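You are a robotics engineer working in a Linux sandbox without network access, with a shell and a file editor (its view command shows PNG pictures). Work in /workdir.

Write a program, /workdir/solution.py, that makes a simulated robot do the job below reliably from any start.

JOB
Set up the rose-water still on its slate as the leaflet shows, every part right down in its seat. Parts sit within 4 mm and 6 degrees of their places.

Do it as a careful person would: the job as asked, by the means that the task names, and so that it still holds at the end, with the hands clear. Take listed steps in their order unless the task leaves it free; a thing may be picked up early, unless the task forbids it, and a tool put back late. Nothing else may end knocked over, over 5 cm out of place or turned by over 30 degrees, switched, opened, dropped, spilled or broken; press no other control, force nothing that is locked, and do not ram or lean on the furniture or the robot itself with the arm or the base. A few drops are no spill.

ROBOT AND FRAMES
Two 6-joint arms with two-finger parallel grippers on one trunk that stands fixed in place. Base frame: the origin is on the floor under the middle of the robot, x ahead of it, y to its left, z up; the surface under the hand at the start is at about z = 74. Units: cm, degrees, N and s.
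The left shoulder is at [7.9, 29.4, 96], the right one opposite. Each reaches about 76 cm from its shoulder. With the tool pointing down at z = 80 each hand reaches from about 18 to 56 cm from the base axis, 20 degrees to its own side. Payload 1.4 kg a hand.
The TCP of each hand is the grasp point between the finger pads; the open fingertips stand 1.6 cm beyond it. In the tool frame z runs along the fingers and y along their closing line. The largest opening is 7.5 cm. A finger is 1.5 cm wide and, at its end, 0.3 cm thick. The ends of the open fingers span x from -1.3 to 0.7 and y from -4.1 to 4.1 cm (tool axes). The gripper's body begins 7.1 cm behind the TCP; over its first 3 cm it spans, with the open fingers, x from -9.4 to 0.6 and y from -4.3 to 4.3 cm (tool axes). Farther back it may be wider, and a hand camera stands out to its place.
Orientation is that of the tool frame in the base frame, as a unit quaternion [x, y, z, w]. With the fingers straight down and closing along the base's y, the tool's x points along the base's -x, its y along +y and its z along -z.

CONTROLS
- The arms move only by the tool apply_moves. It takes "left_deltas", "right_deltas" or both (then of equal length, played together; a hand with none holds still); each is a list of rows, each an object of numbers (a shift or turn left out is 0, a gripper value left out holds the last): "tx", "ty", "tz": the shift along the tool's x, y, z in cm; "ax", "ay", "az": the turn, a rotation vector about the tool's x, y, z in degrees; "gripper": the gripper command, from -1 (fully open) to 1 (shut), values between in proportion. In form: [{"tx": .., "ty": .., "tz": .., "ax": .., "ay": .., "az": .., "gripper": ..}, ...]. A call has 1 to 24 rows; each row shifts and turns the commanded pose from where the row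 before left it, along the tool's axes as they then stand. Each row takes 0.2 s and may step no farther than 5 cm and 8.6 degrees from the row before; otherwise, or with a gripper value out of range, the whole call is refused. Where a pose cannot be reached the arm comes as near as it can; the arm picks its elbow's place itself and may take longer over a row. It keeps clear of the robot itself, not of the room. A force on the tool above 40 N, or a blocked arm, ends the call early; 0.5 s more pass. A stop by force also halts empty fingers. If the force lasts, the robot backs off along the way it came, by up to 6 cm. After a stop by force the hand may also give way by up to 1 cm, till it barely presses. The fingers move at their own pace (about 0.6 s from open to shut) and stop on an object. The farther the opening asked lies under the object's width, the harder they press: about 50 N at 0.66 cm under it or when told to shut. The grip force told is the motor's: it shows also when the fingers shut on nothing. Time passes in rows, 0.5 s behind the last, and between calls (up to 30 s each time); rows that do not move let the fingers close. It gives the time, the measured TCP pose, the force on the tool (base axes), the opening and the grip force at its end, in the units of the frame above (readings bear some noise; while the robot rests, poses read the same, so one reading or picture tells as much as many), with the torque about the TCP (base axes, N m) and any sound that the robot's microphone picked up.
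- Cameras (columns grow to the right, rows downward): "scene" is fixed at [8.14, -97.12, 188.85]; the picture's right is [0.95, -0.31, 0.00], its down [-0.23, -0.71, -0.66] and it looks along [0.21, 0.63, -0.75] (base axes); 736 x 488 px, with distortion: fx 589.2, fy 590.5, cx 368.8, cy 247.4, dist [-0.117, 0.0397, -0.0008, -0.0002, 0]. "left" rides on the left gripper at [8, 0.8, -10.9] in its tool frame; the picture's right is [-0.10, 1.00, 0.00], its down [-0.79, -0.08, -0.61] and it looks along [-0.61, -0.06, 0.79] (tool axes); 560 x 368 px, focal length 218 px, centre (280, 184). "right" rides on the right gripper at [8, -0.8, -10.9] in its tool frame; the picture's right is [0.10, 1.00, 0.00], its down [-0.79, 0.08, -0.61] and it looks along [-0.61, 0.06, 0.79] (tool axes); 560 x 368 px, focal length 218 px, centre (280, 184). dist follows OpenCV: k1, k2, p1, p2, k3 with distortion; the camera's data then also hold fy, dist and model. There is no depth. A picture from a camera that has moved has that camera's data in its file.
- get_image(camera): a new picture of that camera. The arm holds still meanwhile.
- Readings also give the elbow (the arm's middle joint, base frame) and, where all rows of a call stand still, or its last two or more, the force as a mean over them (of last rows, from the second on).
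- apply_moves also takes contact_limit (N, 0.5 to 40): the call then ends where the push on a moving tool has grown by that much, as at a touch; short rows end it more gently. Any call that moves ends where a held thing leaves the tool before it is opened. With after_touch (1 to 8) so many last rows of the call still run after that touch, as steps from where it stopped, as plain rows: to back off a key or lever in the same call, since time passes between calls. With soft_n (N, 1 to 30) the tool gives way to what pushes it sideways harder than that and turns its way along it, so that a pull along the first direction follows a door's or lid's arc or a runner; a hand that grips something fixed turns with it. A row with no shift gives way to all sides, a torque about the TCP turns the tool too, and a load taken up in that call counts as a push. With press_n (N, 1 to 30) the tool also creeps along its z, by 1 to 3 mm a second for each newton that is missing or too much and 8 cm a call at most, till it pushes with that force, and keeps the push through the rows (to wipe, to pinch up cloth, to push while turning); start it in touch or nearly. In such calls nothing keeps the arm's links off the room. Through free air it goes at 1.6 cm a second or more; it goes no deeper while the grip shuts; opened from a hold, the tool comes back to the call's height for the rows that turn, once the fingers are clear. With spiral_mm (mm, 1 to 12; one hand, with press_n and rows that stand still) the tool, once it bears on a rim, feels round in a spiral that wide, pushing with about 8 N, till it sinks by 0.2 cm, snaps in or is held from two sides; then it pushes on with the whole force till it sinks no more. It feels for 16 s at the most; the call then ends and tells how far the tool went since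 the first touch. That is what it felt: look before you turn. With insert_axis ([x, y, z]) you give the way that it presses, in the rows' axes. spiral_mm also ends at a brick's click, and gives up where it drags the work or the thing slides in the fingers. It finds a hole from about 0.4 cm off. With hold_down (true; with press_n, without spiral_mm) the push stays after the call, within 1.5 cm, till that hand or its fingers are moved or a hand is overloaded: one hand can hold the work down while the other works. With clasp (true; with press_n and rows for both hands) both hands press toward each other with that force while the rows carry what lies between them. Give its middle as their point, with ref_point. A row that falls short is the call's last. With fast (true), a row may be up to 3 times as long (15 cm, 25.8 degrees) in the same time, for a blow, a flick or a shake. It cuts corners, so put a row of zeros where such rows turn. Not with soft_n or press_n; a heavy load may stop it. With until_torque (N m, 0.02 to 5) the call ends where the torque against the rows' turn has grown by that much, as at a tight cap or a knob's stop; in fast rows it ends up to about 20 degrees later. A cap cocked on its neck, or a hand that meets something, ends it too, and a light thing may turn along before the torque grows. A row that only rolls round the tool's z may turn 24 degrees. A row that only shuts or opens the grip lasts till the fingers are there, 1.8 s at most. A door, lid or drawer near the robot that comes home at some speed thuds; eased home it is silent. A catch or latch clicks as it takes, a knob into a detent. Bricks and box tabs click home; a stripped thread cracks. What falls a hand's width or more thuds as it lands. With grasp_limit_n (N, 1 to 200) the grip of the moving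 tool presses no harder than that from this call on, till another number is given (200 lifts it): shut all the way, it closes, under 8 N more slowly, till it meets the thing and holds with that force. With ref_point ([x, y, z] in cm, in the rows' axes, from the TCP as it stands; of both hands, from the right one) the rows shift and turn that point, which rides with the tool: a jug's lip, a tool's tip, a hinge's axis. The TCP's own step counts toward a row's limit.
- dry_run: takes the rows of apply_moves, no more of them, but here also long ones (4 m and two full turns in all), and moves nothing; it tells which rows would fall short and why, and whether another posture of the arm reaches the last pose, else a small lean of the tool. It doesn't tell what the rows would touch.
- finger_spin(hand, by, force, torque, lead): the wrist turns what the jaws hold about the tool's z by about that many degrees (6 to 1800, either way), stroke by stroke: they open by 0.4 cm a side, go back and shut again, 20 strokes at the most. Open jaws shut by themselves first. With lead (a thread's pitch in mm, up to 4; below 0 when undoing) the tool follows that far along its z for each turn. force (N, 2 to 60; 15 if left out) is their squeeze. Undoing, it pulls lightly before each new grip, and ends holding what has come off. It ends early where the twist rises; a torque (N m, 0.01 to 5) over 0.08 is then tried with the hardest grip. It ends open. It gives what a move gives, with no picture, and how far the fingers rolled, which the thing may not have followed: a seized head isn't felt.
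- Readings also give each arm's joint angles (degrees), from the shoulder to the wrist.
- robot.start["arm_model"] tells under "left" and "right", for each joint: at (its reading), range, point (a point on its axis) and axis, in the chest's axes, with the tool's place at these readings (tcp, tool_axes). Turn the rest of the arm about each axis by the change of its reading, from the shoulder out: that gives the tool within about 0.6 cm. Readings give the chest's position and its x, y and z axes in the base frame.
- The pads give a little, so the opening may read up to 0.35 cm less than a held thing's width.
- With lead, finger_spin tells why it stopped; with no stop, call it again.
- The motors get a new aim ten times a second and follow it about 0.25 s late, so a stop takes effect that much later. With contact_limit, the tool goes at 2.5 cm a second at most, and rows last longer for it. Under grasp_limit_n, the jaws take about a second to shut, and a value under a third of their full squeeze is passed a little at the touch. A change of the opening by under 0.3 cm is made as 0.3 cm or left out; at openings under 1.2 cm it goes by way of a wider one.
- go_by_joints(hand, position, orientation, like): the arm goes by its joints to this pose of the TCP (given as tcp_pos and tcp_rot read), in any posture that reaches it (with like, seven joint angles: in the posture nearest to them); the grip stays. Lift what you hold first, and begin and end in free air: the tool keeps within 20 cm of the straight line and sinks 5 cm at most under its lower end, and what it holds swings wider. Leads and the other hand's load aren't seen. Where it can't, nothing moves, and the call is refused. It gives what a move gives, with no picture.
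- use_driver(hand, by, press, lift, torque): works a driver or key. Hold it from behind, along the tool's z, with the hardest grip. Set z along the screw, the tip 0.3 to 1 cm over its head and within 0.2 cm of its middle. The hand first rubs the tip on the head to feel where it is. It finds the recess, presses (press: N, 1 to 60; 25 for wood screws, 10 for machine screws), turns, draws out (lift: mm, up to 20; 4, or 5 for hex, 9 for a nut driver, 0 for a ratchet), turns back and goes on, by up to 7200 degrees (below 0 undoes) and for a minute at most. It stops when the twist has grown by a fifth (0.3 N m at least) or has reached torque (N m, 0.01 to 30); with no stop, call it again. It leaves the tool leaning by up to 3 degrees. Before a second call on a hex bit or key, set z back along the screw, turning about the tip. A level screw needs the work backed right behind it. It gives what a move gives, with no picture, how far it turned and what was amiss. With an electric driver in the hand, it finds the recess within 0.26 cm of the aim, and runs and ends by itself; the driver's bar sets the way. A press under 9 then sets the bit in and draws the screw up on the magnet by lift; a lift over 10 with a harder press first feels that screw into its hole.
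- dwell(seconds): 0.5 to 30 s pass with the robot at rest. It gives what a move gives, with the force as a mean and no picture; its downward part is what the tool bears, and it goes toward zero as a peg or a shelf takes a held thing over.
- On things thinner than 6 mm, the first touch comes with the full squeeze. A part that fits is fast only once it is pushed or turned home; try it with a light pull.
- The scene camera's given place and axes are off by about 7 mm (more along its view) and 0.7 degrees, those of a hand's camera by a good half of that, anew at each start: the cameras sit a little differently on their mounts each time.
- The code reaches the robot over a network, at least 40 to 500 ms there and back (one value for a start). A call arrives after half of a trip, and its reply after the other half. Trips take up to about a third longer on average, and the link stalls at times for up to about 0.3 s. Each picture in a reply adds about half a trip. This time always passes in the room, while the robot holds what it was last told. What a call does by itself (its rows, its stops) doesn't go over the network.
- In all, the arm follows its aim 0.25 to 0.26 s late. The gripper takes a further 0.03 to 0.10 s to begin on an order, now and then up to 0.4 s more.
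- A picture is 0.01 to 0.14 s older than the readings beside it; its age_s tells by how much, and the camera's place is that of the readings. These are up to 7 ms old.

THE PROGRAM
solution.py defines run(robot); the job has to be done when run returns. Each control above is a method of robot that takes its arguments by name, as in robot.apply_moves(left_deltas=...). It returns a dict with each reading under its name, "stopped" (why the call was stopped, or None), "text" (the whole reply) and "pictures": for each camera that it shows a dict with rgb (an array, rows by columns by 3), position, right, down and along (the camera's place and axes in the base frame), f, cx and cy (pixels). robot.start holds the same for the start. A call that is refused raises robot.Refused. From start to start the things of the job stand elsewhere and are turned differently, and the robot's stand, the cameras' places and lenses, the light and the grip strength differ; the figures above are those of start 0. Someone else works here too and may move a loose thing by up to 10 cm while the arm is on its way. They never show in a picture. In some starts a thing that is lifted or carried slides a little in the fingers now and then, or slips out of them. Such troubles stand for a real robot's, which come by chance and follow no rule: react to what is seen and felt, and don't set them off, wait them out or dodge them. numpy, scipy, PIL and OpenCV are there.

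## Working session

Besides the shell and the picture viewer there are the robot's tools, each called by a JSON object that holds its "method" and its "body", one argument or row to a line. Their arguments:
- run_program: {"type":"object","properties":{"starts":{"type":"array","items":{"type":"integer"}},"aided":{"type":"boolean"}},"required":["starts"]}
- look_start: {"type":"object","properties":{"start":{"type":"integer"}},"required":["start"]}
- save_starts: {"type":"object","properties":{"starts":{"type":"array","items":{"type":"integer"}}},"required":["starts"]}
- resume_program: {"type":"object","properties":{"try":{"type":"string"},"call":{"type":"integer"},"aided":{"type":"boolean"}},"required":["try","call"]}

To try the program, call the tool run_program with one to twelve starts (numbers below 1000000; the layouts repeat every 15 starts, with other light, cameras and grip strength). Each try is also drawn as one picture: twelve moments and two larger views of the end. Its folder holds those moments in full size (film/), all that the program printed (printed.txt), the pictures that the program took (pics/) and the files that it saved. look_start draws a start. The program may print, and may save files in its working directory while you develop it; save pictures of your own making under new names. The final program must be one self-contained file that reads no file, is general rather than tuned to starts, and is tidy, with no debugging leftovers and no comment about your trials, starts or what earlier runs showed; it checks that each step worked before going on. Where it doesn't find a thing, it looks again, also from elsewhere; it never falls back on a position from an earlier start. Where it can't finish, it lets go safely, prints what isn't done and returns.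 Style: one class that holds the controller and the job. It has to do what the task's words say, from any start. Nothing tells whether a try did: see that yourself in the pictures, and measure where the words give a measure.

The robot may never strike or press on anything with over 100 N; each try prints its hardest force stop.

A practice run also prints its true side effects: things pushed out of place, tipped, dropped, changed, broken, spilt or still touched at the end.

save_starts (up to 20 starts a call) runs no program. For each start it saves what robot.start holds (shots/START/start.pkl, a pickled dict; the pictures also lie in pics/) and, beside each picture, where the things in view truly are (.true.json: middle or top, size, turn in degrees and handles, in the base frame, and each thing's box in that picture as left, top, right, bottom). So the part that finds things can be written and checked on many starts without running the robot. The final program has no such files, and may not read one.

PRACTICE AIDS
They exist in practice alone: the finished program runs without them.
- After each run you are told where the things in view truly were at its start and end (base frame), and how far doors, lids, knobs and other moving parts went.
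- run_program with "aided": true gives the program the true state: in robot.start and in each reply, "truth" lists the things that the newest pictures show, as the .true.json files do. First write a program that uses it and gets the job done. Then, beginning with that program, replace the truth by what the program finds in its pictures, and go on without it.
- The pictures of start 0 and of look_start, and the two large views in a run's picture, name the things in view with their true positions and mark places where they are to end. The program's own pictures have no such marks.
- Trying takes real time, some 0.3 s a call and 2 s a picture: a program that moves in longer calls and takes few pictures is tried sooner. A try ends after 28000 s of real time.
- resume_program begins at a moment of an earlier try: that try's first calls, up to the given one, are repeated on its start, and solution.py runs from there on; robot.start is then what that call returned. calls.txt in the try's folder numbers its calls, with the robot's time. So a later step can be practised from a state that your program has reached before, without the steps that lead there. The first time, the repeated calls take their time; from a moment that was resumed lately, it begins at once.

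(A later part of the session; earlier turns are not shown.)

View /workdir/v/a.png

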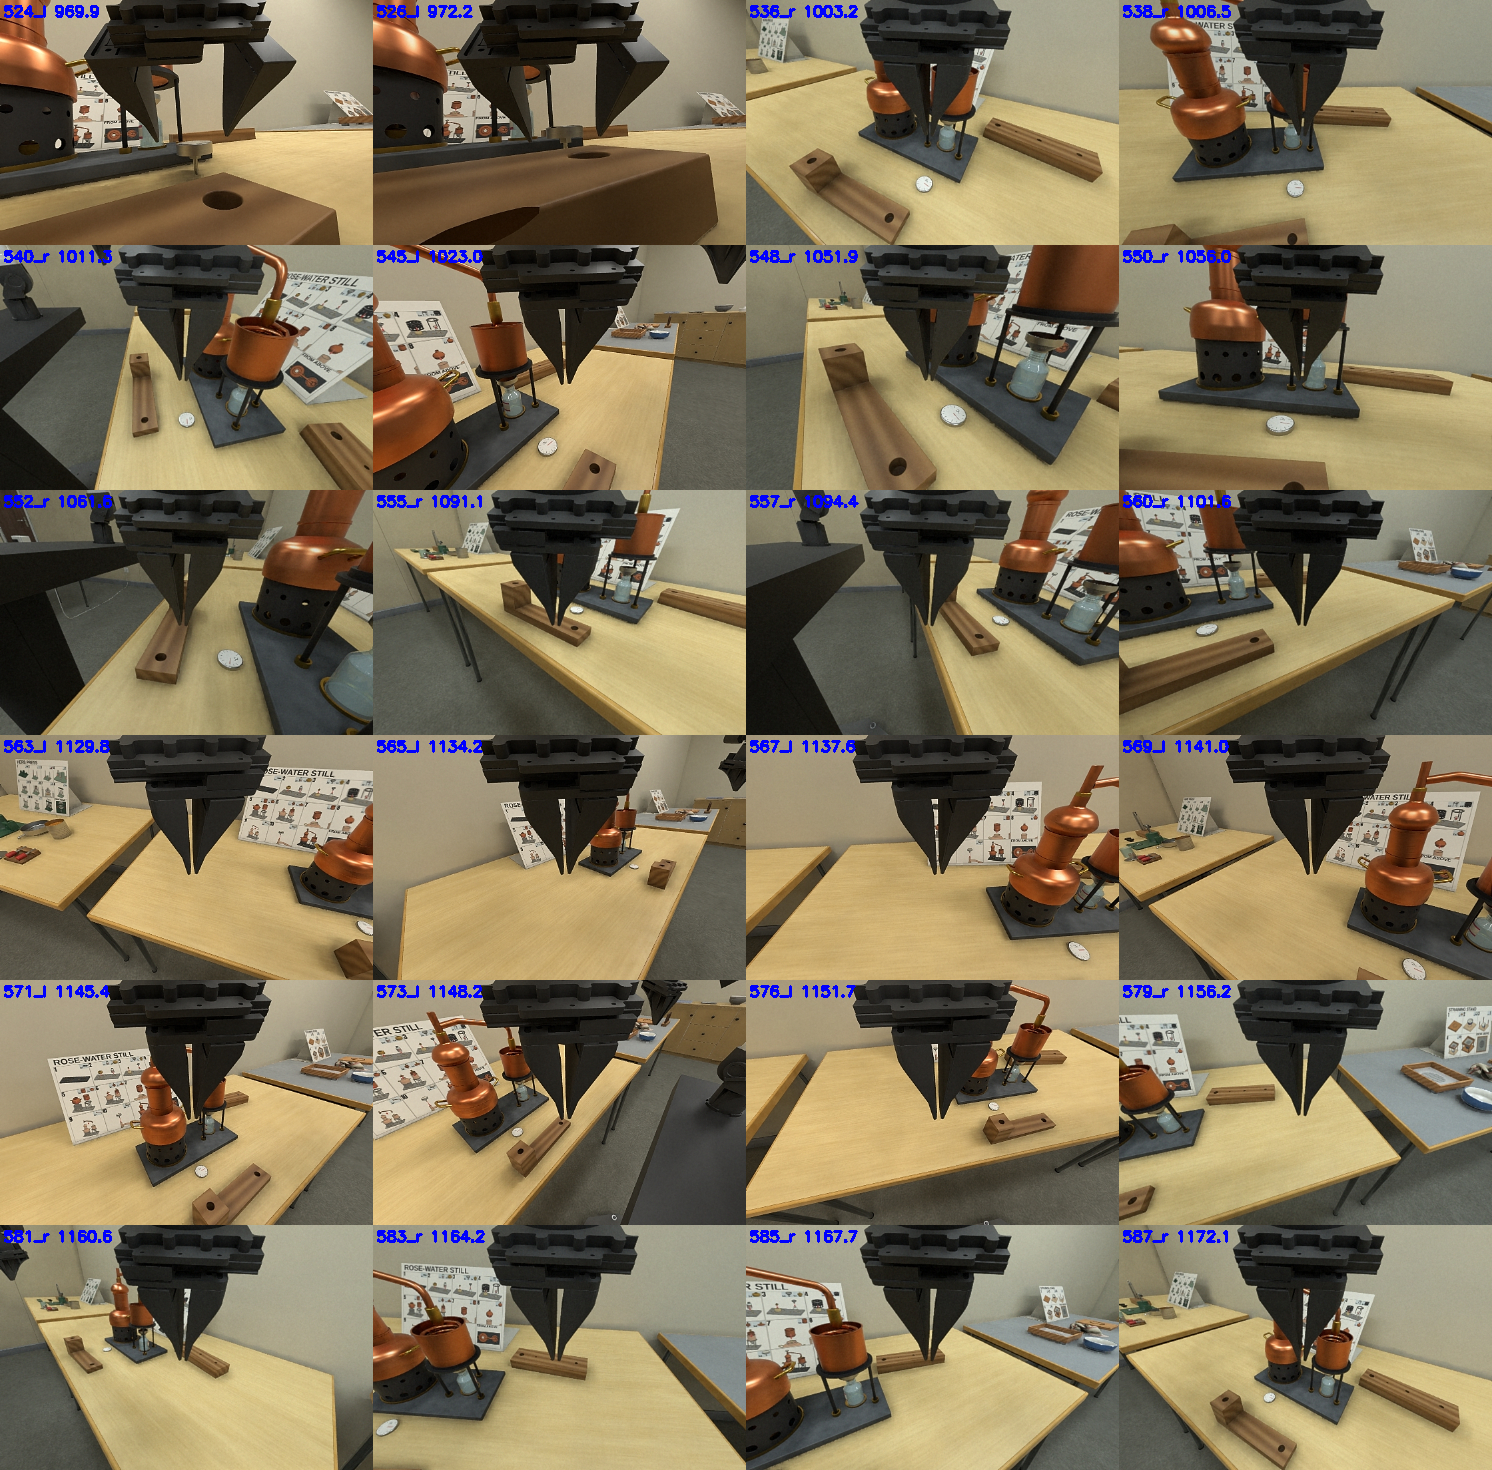

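```bash
cd /workdir && cat src/b_models.py && python3 - <<'E'
import cv2,numpy as np,glob
t=[]
for n,(u,v) in {'522_left':(195,1415-1225),'524_left':(195,150),'548_right':(953-746,414-245),'550_right':(1280-1119,423-245),'552_right':(229,659-490),'555_right':(577-373,609-490),'557_right':(1000-746,619-490),'560_right':(1206-1119,629-490)}.items():
    im=cv2.imread(f'runs/054_start128/pics/{n}.png')[::-1,::-1].copy()
    t.append(cv2.resize(cv2.getRectSubPix(im,(90,90),(u*1.5,v*1.5+6)),(360,360),interpolation=cv2.INTER_CUBIC))
cv2.imwrite('v/a.png',np.vstack([np.hstack(t[i:i+4]) for i in range(0,len(t),4)]))
E
```

```text
# ------------------------------------------------------------------------------------------------ the things

TABLE = 74.0
SLATE, SOCKETS, STEPPED, DRILLED, LEAFLET = 'slate base', (90, 210, 330), 'stepped rest', 'drilled rest', 'leaflet'
BURNER, BOTTLE, WICK, CONE = 'spirit burner', 'receiving bottle', 'wick holder', 'steel drip cone'
STOVE, TRIPOD, BOILER, POT = 'black stove ring', 'black tripod', 'copper boiler', 'cooler pot'
SIEVE, COIL, COLUMN, HELMET = 'petal sieve', 'cooling coil', 'petal column', 'copper helmet'
PIPE, DIAL = 'vapour pipe', 'dial thermometer'


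def make_leaflet():
    """The leaning card and the space behind it; only its face is matched with pictures."""
    wedge = solid(block('white', [(x, y, z) for x in (-21.05, 21.05) for y, z in ((0, 0), (13.9, 26.3), (19, 0))]))
    wedge.creases = wedge.creases[wedge.creases[:, 1] < 0.1 + wedge.creases[:, 2] * 13.9 / 26.3]
    wedge.skin = wedge.skin[wedge.skin[:, 4] < -0.5]
    return wedge


def make_bodies():
    """The solid of each thing, standing upright on its origin."""
    turns = np.linspace(0, 4, 57)
    helix = np.c_[3.35 * np.cos(2 * np.pi * turns), 3.35 * np.sin(2 * np.pi * turns), 3.7 + 1.025 * turns]
    feet = [turn(Z, a) @ X * 4.7 for a in SOCKETS]
    return {
        SLATE: solid(
            box('slate', (-14.95, 14.95), (-7.45, 7.45), (0.4, 1.8)),
            *[lathe('brass', [r, 1.8, r + 0.3, 1.8, r + 0.3, 2.27, r, 2.27], x * X)
              for r, x in ((5.55, -7.5), (2.8, -7.5), (2.0, 8.5))],
            *[lathe('brass', [.42, 1.8, .8, 1.8, .8, 2.6, .66, 2.6, .42, 2.33], f + 8.5 * X) for f in feet]),
        LEAFLET: make_leaflet(),
        STOVE: solid(lathe('black', [5.15, 0, 5.38, 0, 5.38, 7.75, 5.5, 7.75, 5.5, 8, 5.15, 8])),
        TRIPOD: solid(
            lathe('black', [3.4, 10.8, 5.2, 10.8, 5.2, 11.3, 4.6, 11.3, 4.6, 11.8, 4.3, 11.8, 4.3, 11.3, 3.4, 11.3]),
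            *[lathe('black', [0, 0, .32, 0, .32, 10.8, 0, 10.8], f) for f in feet]),
        BOILER: solid(
            lathe('copper', [0, 0, 4.95, 0, 4.95, .8, 5.8, .85, 5.95, 1.3, 6.05, 2.8, 5.85, 4.5, 5.5, 5.55, 5.1, 6,
                             4.4, 6.45, 2.95, 7.1, 2.95, 8.8, 2.7, 8.8, 2.7, 7, 2.25, 7, 2.25, 6.7, 0, 6.7]),
            *[tube('brass', .22, [s * 5.6, -1.4, 4.75, s * 8.05, -1.4, 5.8, s * 8.05, 1.4, 5.8, s * 5.6, 1.4, 4.75])
              for s in (1, -1)]),
        POT: solid(lathe('copper', [.52, 0, 4.12, 0, 4.12, 7.4, 4.2, 7.4, 4.2, 7.6, 3.95, 7.6, 3.95, .3, 1.12, .3,
                                    1.12, 1.4, .72, 1.4, .52, 1.1])),
        DRILLED: solid(box('wood', (-12.25, 12.25), (-3.5, 3.5), (0, 3.4))),
        STEPPED: solid(box('wood', (-10.2, 10.2), (-2.4, 2.4), (0, 1.8)),
                       box('wood', (-10.2, -5.8), (-2.4, 2.4), (0, 6.8))),
        PIPE: solid(
            lathe('copper', [0, 5, .5, 5, .5, 6.2, .65, 6.2, .65, 10.1, .38, 10.1, .3, 9.9, .3, 8, 0, 8], -8 * X),
            lathe('brass', [0, 6.2, .95, 6.2, .95, 6.55, 0, 6.55], -8 * X),
            tube('copper', .57, [-7.4, 0, 7.66, -4, 0, 8, 6.6, 0, 5.4, 7.6, 0, 4.7, 8, 0, 3.55, 8, 0, 1.75]),
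            lathe('brass', [0, 1.2, .95, 1.2, .95, 1.55, 0, 1.55], 8 * X),
            lathe('copper', [0, 0, .5, 0, .5, 1.2, 0, 1.2], 8 * X)),
        HELMET: solid(lathe('copper', [0, 0, 2.6, 0, 2.6, .8, 3.05, .8, 3.05, 1, 2.85, 1, 3.4, 1.8, 3.6, 2.3, 3.6, 2.75,
                                       3.4, 3.3, 2.85, 4.1, 2, 4.7, .95, 5.2, .95, 6.8, .77, 6.8, .62, 6.6, .62, 5.2,
                                       0, 5.2])),
        COLUMN: solid(lathe('copper', [2.35, 0, 2.6, 0, 2.6, .8, 3.05, .8, 3.05, 1, 2.87, 1, 2.87, 5.6, 2.97, 5.6,
                                       2.97, 5.8, 2.68, 5.8, 2.68, 1, 2.35, 1])),
        COIL: solid(
            lathe('copper', [0, 0, .43, 0, .43, 2.6, 0, 2.6]),
            lathe('brass', [0, 2.6, 1, 2.6, 1, 3.2, 0, 3.2]),
            tube('copper', .35, np.vstack([[0.6, 0, 3.05], helix, [0.6, 0, 8.95]])),
            lathe('brass', [0, 8.9, .65, 8.9, .95, 9.4, .95, 11.8, .78, 11.8, .63, 11.6, .63, 10, 0, 10])),
        BURNER: solid(lathe('brass', [0, 0, 2.7, 0, 2.7, 2.1, 2.55, 2.3, 1.2, 2.6, 1.2, 3.2, .9, 3.2, .78, 3.05,
                                      .78, 2, 0, 2])),
        SIEVE: solid(lathe('copper', [0, 0, 2.6, 0, 2.6, .25, 0, .25]),
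                     lathe('brass', [0, .25, .35, .25, .35, 1.55, .6, 1.55, .6, 2.7, .52, 2.8, 0, 2.8])),
        BOTTLE: solid(lathe('glass', [0, 0, 1.88, 0, 1.88, 4.25, .92, 5.4, .92, 6.6, .65, 6.6, .65, 4.5, 0, 4.5])),
        DIAL: solid(lathe('steel', [0, 0, .2, .2, .2, 1.5, .5, 1.5, .5, 2.1, 1.75, 2.1, 1.75, 3.05, 0, 3.05]),
                    lathe('white', [0, 3, 1.62, 3, 1.62, 3.1, 0, 3.1])),
        CONE: solid(lathe('steel', [0, 0, .45, 0, .45, 1.8, 1, 1.8, 1, 2, 2, 3, 2, 3.8, 1.88, 3.8, 1.88, 3.1,
                                    .27, 1.9, 0, 1.9])),
        WICK: solid(lathe('brass', [0, 0, .65, 0, .65, 1, 1.1, 1, 1.1, 1.85, .4, 1.85, .4, 2.3, 0, 2.3]),
                    lathe('white', [0, 2.3, .33, 2.3, .33, 2.9, 0, 2.9])),
    }


def make_finger(side):
    """One finger in the tool's frame, with its pad at y = 0."""
    cuts = [[(x, side * y, z) for x in across for y in through] for z, across, through in (
        (1.58, (0, .6), (-.08, .21)), (1, (-.67, .68), (-.06, .28)), (-1.3, (-2.92, .68), (.05, .71)),
        (-6.1, (-7.1, .72), (.34, 2.65)))]
    finger = solid(*[block('black', a + b) for a, b in zip(cuts, cuts[1:])])
    finger.creases = finger.creases[(abs(finger.creases[:, 5]) > 0.1) | (finger.creases[:, 2] > 1.5)]
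    return finger
```

View /workdir/v/a.png

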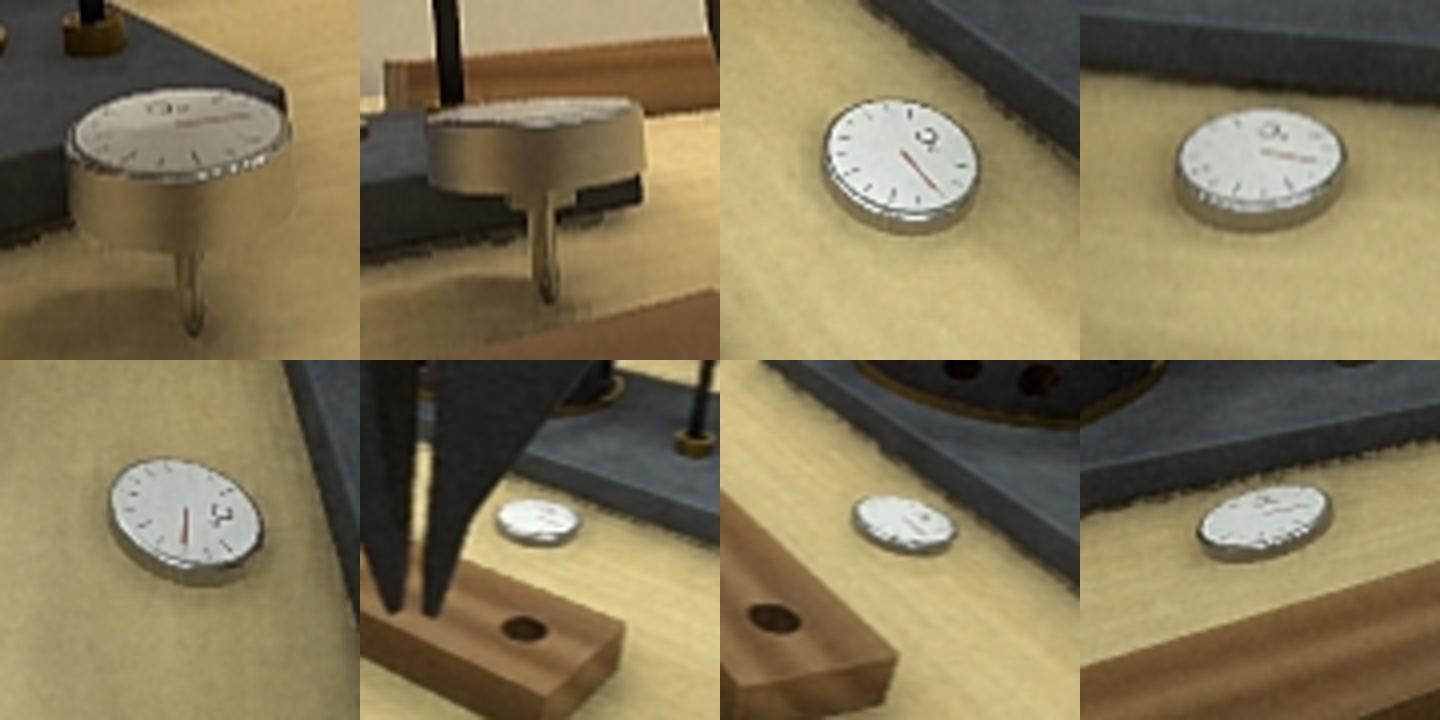

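```bash
cd /workdir && cat src/e_grips.py src/f_class.py
```

```text
# --------------------------------------------------------------------------------------------- seats and grips

def step(part, base, x, z, clear, *mouths, turns=0):
    """A part sits at x, z on its base, comes down from clear above that, and enters a mouth at each further height.

    A part that isn't free to face any way has so many turns that are alike.
    """
    return Record(part=part, base=base, bearers=[base] + [COIL] * (part == PIPE), seat=pose([x, 0, z]), clear=clear,
                  mouths=mouths, turns=turns)


STEPS = {s.part: s for s in (
    step(BURNER, SLATE, -7.5, 1.96, 3, 0.5), step(BOTTLE, SLATE, 8.5, 1.9, 3.5, 0.5),
    step(WICK, BURNER, 0, 2.12, 3.5, 1.0), step(CONE, BOTTLE, 0, 4.75, 4.3, 1.8),
    step(STOVE, SLATE, -7.5, 1.89, 7.5, 0.5), step(TRIPOD, SLATE, 8.5, 1.82, 11, 0.8, turns=3),
    step(BOILER, STOVE, 0, 7.0, 3.5, 1.0, turns=2), step(POT, TRIPOD, 0, 11.32, 3, 0.55),
    step(SIEVE, BOILER, 0, 7.0, 4.3, 1.8), step(COIL, POT, 0, -1.3, 11, 5.5, 2.4),
    step(COLUMN, BOILER, 0, 8.0, 4, 0.8), step(HELMET, COLUMN, 0, 5.02, 3.3, 0.8),
    step(PIPE, HELMET, 8, 0.6, 3.5, 1.2, turns=1), step(DIAL, PIPE, -8, 8.54, 3.7, 1.5))}
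PUSH, RUBS = 1.0, (0.17, 0.33)

# For things that aren't round: the turn after which they look alike, and the turns that colours can't tell apart.
UNROUND = {SLATE: (360, [0, 180]), LEAFLET: (360, [0]), STEPPED: (360, [0, 180]), DRILLED: (180, [0]), PIPE: (360, [0]),
           BOILER: (180, range(0, 180, 15)), TRIPOD: (120, range(0, 120, 10)), COIL: (90, range(0, 360, 45))}
# Things are looked for in rounds, each after those that it could be mistaken for.
ROUNDS = [(LEAFLET, STOVE, TRIPOD), (DRILLED, STEPPED, BOILER, POT), (PIPE, HELMET, COLUMN, COIL, BURNER, BOTTLE),
          (SIEVE, CONE, WICK), (DIAL,)]
# Where a hand goes to look over the table: heading, distance, height, pitch and the heading that it looks toward.
SURVEY = [(22, 28, 102, 12), (30, 39, 97, 28, -38), (2, 42, 100, 18), (-22, 36, 98, 26, 35), (-28, 38, 102, 24),
          (-45, 30, 102, 12), (-5, 25, 101, 5)]
MOST_VIEWS = 44
RACKED = pose(0.6 * Z)
STANDS = [(PIPE, STEPPED, RACKED), (WICK, DRILLED, pose([9.75, 0, 2.4])), (WICK, DRILLED, pose([-9.75, 0, 2.4]))]


def hold(frame, gap, aside=0, slant=0, toll=0):
    """Pads so far apart on a frame's z (or at a height on the part's axis) or aside of it, the hand either way round.

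    They close across that line or at a slant to it. A makeshift hold has a toll; one over 4 is so rough that
    the part may shift as the pads close.
    """
    frame = pose(frame * Z) if np.isscalar(frame) else frame
    return [(frame, pose(y * Y, turn(X, a)), gap, toll) for y, a in sorted({(aside, slant), (-aside, -slant)})]


HOLDS = {
    BURNER: hold(1.7, 5.4),
    BOTTLE: hold(3.2, 3.76) + hold(6.05, 1.84),
    WICK: (hold(1.6, 2.2) + hold(1.85, 2.2) + hold(1.3, 2.2, toll=1) + hold(0.5, 1.3, toll=3)
           + hold(1.45, 3, -0.16, 65, toll=5)),
    CONE: (hold(3.4, 4) + hold(1, 0.9, toll=3) + hold(3.5, 0.15, 1.94, toll=4) + hold(1.9, 4.5, 0.78, 60, toll=5)
           + hold(3, 1.9, 1.3, 110, toll=9)),
    STOVE: hold(7, 0.3, 5.3) + hold(1, 0.23, 5.27, toll=2),
    TRIPOD: hold(11.1, 1.8, 4.3),
    BOILER: hold(8.2, 5.9),
    POT: hold(6.6, 0.22, 4.05),
    SIEVE: hold(2.25, 1.2) + hold(0.12, 5.2, toll=4),
    COIL: hold(10.8, 1.9) + hold(1.3, 0.86),
    COLUMN: (hold(3.5, 5.74) + hold(5, 5.74) + hold(5.6, 5.94) + hold(0.9, 6.1, toll=3) + hold(4.9, 0.25, 2.8, toll=4)
             + hold(2.9, 5.8, 2.4, 90, toll=4)),
    HELMET: hold(6.1, 1.9) + hold(0.6, 5.9, toll=6),
    PIPE: (hold(pose([-8, 0, 9.3]), 1.3) + hold(pose([8, 0, 2.7]), 1.14)
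           + hold(pose([0, 0, 7.02], turn(Y, 103.8)), 1.14)),
    DIAL: (hold(2.6, 3.5) + hold(2.3, 3.5, toll=1) + hold(1, 0.4, toll=4) + hold(2.6, 1, 1.2, 90, toll=4)
           + hold(1.57, 3.45, 0.82, 58, toll=5))}
SQUEEZE = {BOTTLE: 32, CONE: 22, DIAL: 25, WICK: 35, SIEVE: 35}
WEIGHTS = {STOVE: 1.9, TRIPOD: 1.1, BOILER: 1.7, POT: 0.9, COIL: 0.8, COLUMN: 0.5, HELMET: 0.6, BURNER: 0.5}
SNUG = {WICK: 0.12}  # for a low collar the fingertips go this much nearer to what it stands on
TIPPY = (COIL, CONE, DIAL)
SPINS, APPROACH, LIFT, SHOVE = 36, 5.5, 4, 4.2
# The pipe as a hook, nose down by some degrees, with the tip that hooks at the origin and its other end toward -x.
HOOKS = ([pose(R=turn(Y, a)) @ pose(-8 * X) for a in (0, 12, 24)]
         + [pose(R=turn(Y, a) @ turn(Z, 180)) @ pose([8, 0, -5]) for a in (25, 35)])
EASY_REACH = 64
ALL_ROUND = spin(np.arange(SPINS)[:, None] * 360 / SPINS)


def make_grips(name, body):
    """The hand's poses in a part's frame, by spin and kind, with their costs and each kind's gap between the pads."""
    pitches = np.arange(-172, 181, 8) if name in (PIPE, COIL) else np.r_[-170:-100:10, -100:100:5, 100:181:10]
    depths = [(0, 0, 0), (0, 0.6, 0.2), (0.25, 1.1, 0.7)] + [(0.3, 1.35, 2)] * (name in (COLUMN, CONE, DIAL, WICK))
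    kinds = [(frame, pads @ pose(R=tool_turn(0, pitch)) @ pose([-x, 0, -z]), gap, cost + toll, toll > 4)
             for frame, pads, gap, toll in HOLDS[name] for pitch in pitches for x, z, cost in depths]
    frames, local, gaps, costs, rough = map(np.array, zip(*kinds))
    hands, clear = frames @ ALL_ROUND @ local, True
    for widths, least in ((opening(gaps), 0.2), (gaps, -0.7)):
        balls = np.array([hand_balls(0, width) for width in widths])
        room = np.array([body.distance(carry(T, balls[..., :3]).reshape(-1, 3)).reshape(len(gaps), -1) for T in hands])
        clear &= ((room - balls[..., 3]) / balls[..., 4]).min(-1) > least
    some = clear.any(0)
    return Record(name=name, T=hands[:, some], gap=gaps[some], rough=rough[some],
                  cost=np.where(clear, costs, np.inf)[:, some])


def middle(thing, T):
    return carry(T, [thing.body.centre])[0]


def opening(gap, spare=3.0):
    return np.minimum(gap + spare, 7.5)


def cheapest(*plans):
    return min(filter(None, plans), key=lambda plan: plan.total, default=None)


def touching(body, R):
    return pose(-(body.cloud @ R[2]).min() * Z, R)


def resting_poses(name, body, doubt=0.0):
    """The poses in which a part lies still on a flat top at z = 0, with some doubt as to where its weight is."""
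    if name == PIPE:
        return [touching(body, turn(X, 94.6 * side) @ turn(Z, -1.5 * side)) for side in (1, -1)]
    r, z = np.hypot(*body.cloud[:, :2].T), body.cloud[:, 2]
    outlines = np.r_[np.c_[r, z], np.c_[-r, z]].round(2)
    hull, weight = ConvexHull(outlines), np.array([0, body.skin[:, 2].mean()])
    poses = {0: np.eye(4)}
    for (a, b), (nr, nz, offset) in zip(outlines[hull.simplices], hull.equations):
        if nr > -0.01 and -doubt < (weight - a) @ unit(b - a) < norm(b - a) + doubt and norm(b - a) > 1 - doubt:
            tilt = np.degrees(np.arctan2(abs(nr), -nz))
            poses.setdefault(round(tilt / 6), pose(-offset * Z, turn(Y, tilt)))
    return list(poses.values())


def table_poses(thing, fallen):
    """The poses, turned every way, in which a thing may be met on a flat top; only tippy ones fall by themselves."""
    rests = resting_poses(thing.name, thing.body, 0.3 * fallen) if thing.name in STEPS else [np.eye(4)]
    return [spin(a) @ T for T in rests if fallen or T[2, 2] > (-0.99 if thing.name in TIPPY else 0.99)
            for a in np.arange(0, UNROUND.get(thing.name, [1])[0] if abs(T[2, 2]) > 0.99 else 360,
                               np.clip(60 / thing.body.radius, 4, 30))]


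def stances(name, body):
    """The poses in which a part may be left on a flat top: its resting poses, and leans from which it falls to one."""
    found, weight = [], [body.skin[:, :3].mean(0)]
    for T in resting_poses(name, body):
        rest, upright = T[2, 2], T[2, 2] > 0.99
        if rest < -0.99 or upright and name in (COIL, DIAL):
            continue
        found.append(Record(T=T, rest=rest, steady=True, cost=6 * (name in TIPPY) if upright else 1.5))
        for a in (-55, -30, 30, 55)[2 * upright:] if name != PIPE else ():
            leans = [touching(body, R) for R in turn(Y, np.linspace(0, 1.2 * a, 7)) @ T[:3, :3]]
            if (np.diff([carry(lean, weight)[0, 2] for lean in leans]) > 0).all():
                found.append(Record(T=leans[5], rest=rest, steady=False, cost=abs(a) / 30))
    for stance in found:
        stance.T = pose(-carry(stance.T, [body.centre])[0] * [1, 1, 0]) @ stance.T
    return found


def surface(body, rng, count=900):
    """So many random points on a body's sharp edges, and twice as many on its faces."""
    edges, faces = rng.choice(body.creases, count), rng.choice(body.skin, 2 * count)
    return np.vstack([edges[:, :3] + edges[:, 3:] * rng.uniform(-0.17, 0.17, (count, 1)),
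                      faces[:, :3] + np.cross(faces[:, 3:], rng.uniform(-0.25, 0.25, (2 * count, 3)))])


def pad_contacts(points):
    """How closing pads would meet points given in tool frames: the gap, its middle, and the risk of slipping off."""
    x, y, z = np.moveaxis(points.astype(np.float32), -1, 0)
    depth = np.minimum(np.minimum(1.55 - z, 0.62 - x), np.minimum(1.6 + x - z, 3.5 - abs(y)))
    reach = np.array([[np.where(depth > least, side * y, -9) for side in (1, -1)] for least in (0, 0.3, 0.55, 0.8)])
    outer, inner, *deeper = reach.max(-1)
    a, b = points[np.arange(len(points)), reach[0].argmax(-1)]
    slope = np.degrees(np.arctan((outer - inner).max(0) / 0.3)) + angle(a - b, Y) / 2 + 90 * (inner.sum(0) < 0.5)
    shallow = 8 * np.minimum(outer - deeper, 0.6).max(1).sum(0)
    return outer.sum(0).clip(0), (a + b)[:, 1] / 2 * (outer.sum(0) > 0), slope + shallow


def box_distance(points, low, high):
    return norm(points - np.clip(points, low, high), axis=-1)


def ball_distance(points, balls):
    square = (points ** 2).sum(1)[:, None] - 2 * points @ balls[:, :3].T + (balls[:, :3] ** 2).sum(1)
    return (np.sqrt(np.maximum(square, 0)) - balls[:, 3]).min(1)


# ---------------------------------------------------------------------------------------------------- the job

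def sigmas(shift, degrees):
    """The covariance of a twist with these spreads, given for all three axes or for each."""
    return np.diag(np.r_[np.broadcast_to(shift, 3), np.radians(np.broadcast_to(degrees, 3))] ** 2)


ARM_ERRORS = [np.diag(np.radians([0.8, 0.8, 0.8, 3.5, 3.5, 2.5]) ** 2),
              np.diag(np.radians([0.05, 0.06, 0.1, 0.5, 0.7, 0.3]) ** 2),
              sigmas(0.9, 0.9), sigmas(0.07, 0.22), sigmas(0.35, 0.45)]
WANDER = slice(18, 24)


class Setback(Exception):
    """A step didn't go as planned."""


class StillBuilder:
    """Sees, plans and moves for the whole job."""

    def __init__(self, robot):
        self.robot = robot
        self.rng = np.random.default_rng(1)
        self.fingers = {side: make_finger(side) for side in (1, -1)}
        self.palm = solid(box('black', (-9.6, 1), (-6.4, 6.4), (-11, -6)))
        self.things = {name: Record(name=name, body=body, T=None, holder=None, misses=0, laid=0,
                                    at=slice(6 * i, 6 * i + 6))
                       for i, (name, body) in enumerate(make_bodies().items(), 10)}
        for name in STEPS:
            self.things[name].grips = make_grips(name, self.things[name].body)
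        self.arms = [Record(name=name, side=side, root=np.array([6, 30 * side, 96.0]), at=slice(at, at + 30),
                            held=None, gap=0, table=[], seen_at=np.eye(4), lag=np.c_[np.zeros(6), DRAG],
                            lag_doubt=np.array([np.diag([1, s ** 2]) for s in DRAG_SPREAD]))
                     for name, side, at in (('left', 1, 0), ('right', -1, 30))]
        self.x = np.zeros(60 + 6 * len(self.things))
        self.P = block_diag(*ARM_ERRORS * 2, np.zeros((len(self.x) - 60,) * 2))
        self.seated, self.inland, self.lost = [], None, {}
        self.shoved = self.racking = False
        self.read(robot.start)
        for arm in self.arms:
            arm.aim = arm.q
            arm.mount = inv(forward(arm, arm.q)[0]) @ self.camera_reading(robot.start['pictures'][arm.name])

    # ------------------------------------------------------------------------------------------ what is known
    # The state holds five sixes for each arm (joint offsets, joint give under load, the base's place, a slowly
    # wandering rest and the camera's mount) and a twist for each thing, which rides with the hand that holds it.

    def read(self, reply):
        for arm in self.arms:
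            turned = Rotation.from_quat(reply[arm.name + '_tcp_rot']).as_matrix()
            arm.q = backward(arm, pose(reply[arm.name + '_tcp_pos'], turned))
            if np.isnan(arm.q).any():
                arm.q = np.delete(np.array(reply[arm.name + '_joint angles'], float), 2)
            arm.width = reply[arm.name + '_grip_width']
        return reply

    @staticmethod
    def camera_reading(picture):
        axes = np.array([picture['right'], picture['down'], picture['along']], float).T
        return pose(picture['position'], Rotation.from_matrix(axes).as_matrix())

    def other(self, arm):
        return self.arms[arm is self.arms[0]]

    def posture(self, arm, q):
        """The hand's true pose at joint readings q, and the true points and axes of the joints."""
        offsets, give, base, wander, _ = self.x[arm.at].reshape(5, 6)
        T, points, axes = forward(arm, q + np.degrees(offsets + give * burden(arm, q)))
        base = twist(base, arm.root)
        return base @ T @ twist(wander), carry(base, points), axes

    def hand(self, arm):
        return self.posture(arm, arm.q)[0]

    def joints_for(self, arm, T):
        """The joint readings at which the hand truly has the poses T."""
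        offsets, give, base, wander, _ = self.x[arm.at].reshape(5, 6)
        q = backward(arm, inv(twist(base, arm.root)) @ T @ inv(twist(wander)))
        q = np.where(q[..., 2:3] > FOREARM_BEND + 7, q, np.nan) - np.degrees(offsets)
        return q - np.degrees(give * burden(arm, q))

    def hand_link(self, arm, q):
        """The hand's pose, and its twist in the base frame for each change of the state."""
        T, points, axes = self.posture(arm, q)
        joints = np.c_[np.cross(points, axes), axes].T
        A = np.zeros((6, len(self.x)))
        A[:, arm.at][:, :24] = np.hstack([joints, joints * burden(arm, q), adjoint(pose(arm.root)), adjoint(T)])
        return T, A

    def linked(self, parent, T, at):
        """The pose and twists of something that sits at T on a parent, with its own twist in the state."""
        T, A = parent[0] @ T @ twist(self.x[at]), parent[1].copy()
        A[:, at] = adjoint(T)
        return T, A

    def parent_link(self, arm):
        return self.hand_link(arm, arm.q) if arm else (np.eye(4), np.zeros((6, len(self.x))))

    def place(self, thing):
        return self.hand(thing.holder) @ thing.T if thing.holder else thing.T

    def settle_state(self):
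        for thing in self.things.values():
            if thing.T is not None:
                thing.T = thing.T @ twist(self.x[thing.at])
            self.x[thing.at] = 0

    def belief(self):
        """A copy of the whole estimate, to go back to."""
        return self.x.copy(), self.P.copy(), [t.T for t in self.things.values()], [arm.seen_at for arm in self.arms]

    def believe(self, belief):
        self.x, self.P = belief[0].copy(), belief[1].copy()
        for thing, T in zip(self.things.values(), belief[2]):
            thing.T = T
        for arm, T in zip(self.arms, belief[3]):
            arm.seen_at = T

    def put(self, thing, T, covariance):
        """Starts a thing's estimate afresh."""
        thing.T, thing.misses = T, 0
        self.P[thing.at], self.P[:, thing.at] = 0, 0
        self.loosen(thing, covariance)

    def loosen(self, thing, covariance):
        self.P[thing.at, thing.at] += covariance

    def jolt(self, arm, scale):
        """Allows for the play in an arm's joints, which a touch shifts without the readings showing it."""
        self.P[arm.at, arm.at][WANDER, WANDER] += sigmas(0.08, 0.25) * scale ** 2

    def hand_over(self, thing, arm):
        """From now on the thing rides with that arm's hand, or with none."""
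        T, A = self.linked(self.parent_link(thing.holder), thing.T, thing.at)
        parent = self.parent_link(arm)
        F = np.eye(len(self.x))
        F[thing.at] = adjoint(inv(T)) @ (A - parent[1])
        self.P = F @ self.P @ F.T
        for hand in filter(None, (thing.holder, arm)):
            hand.held = thing if hand is arm else None
            hand.lag_doubt[:, 0, 0] += 0.1
        thing.T, thing.holder = inv(parent[0]) @ T, arm

    def learn(self, A, error, noise):
        """Takes in a measurement that is off by the error and changes by A with the state."""
        gain = self.P @ A.T @ inv(A @ self.P @ A.T + noise)
        self.x += gain @ error
        self.P = self.P - gain @ A @ self.P
```

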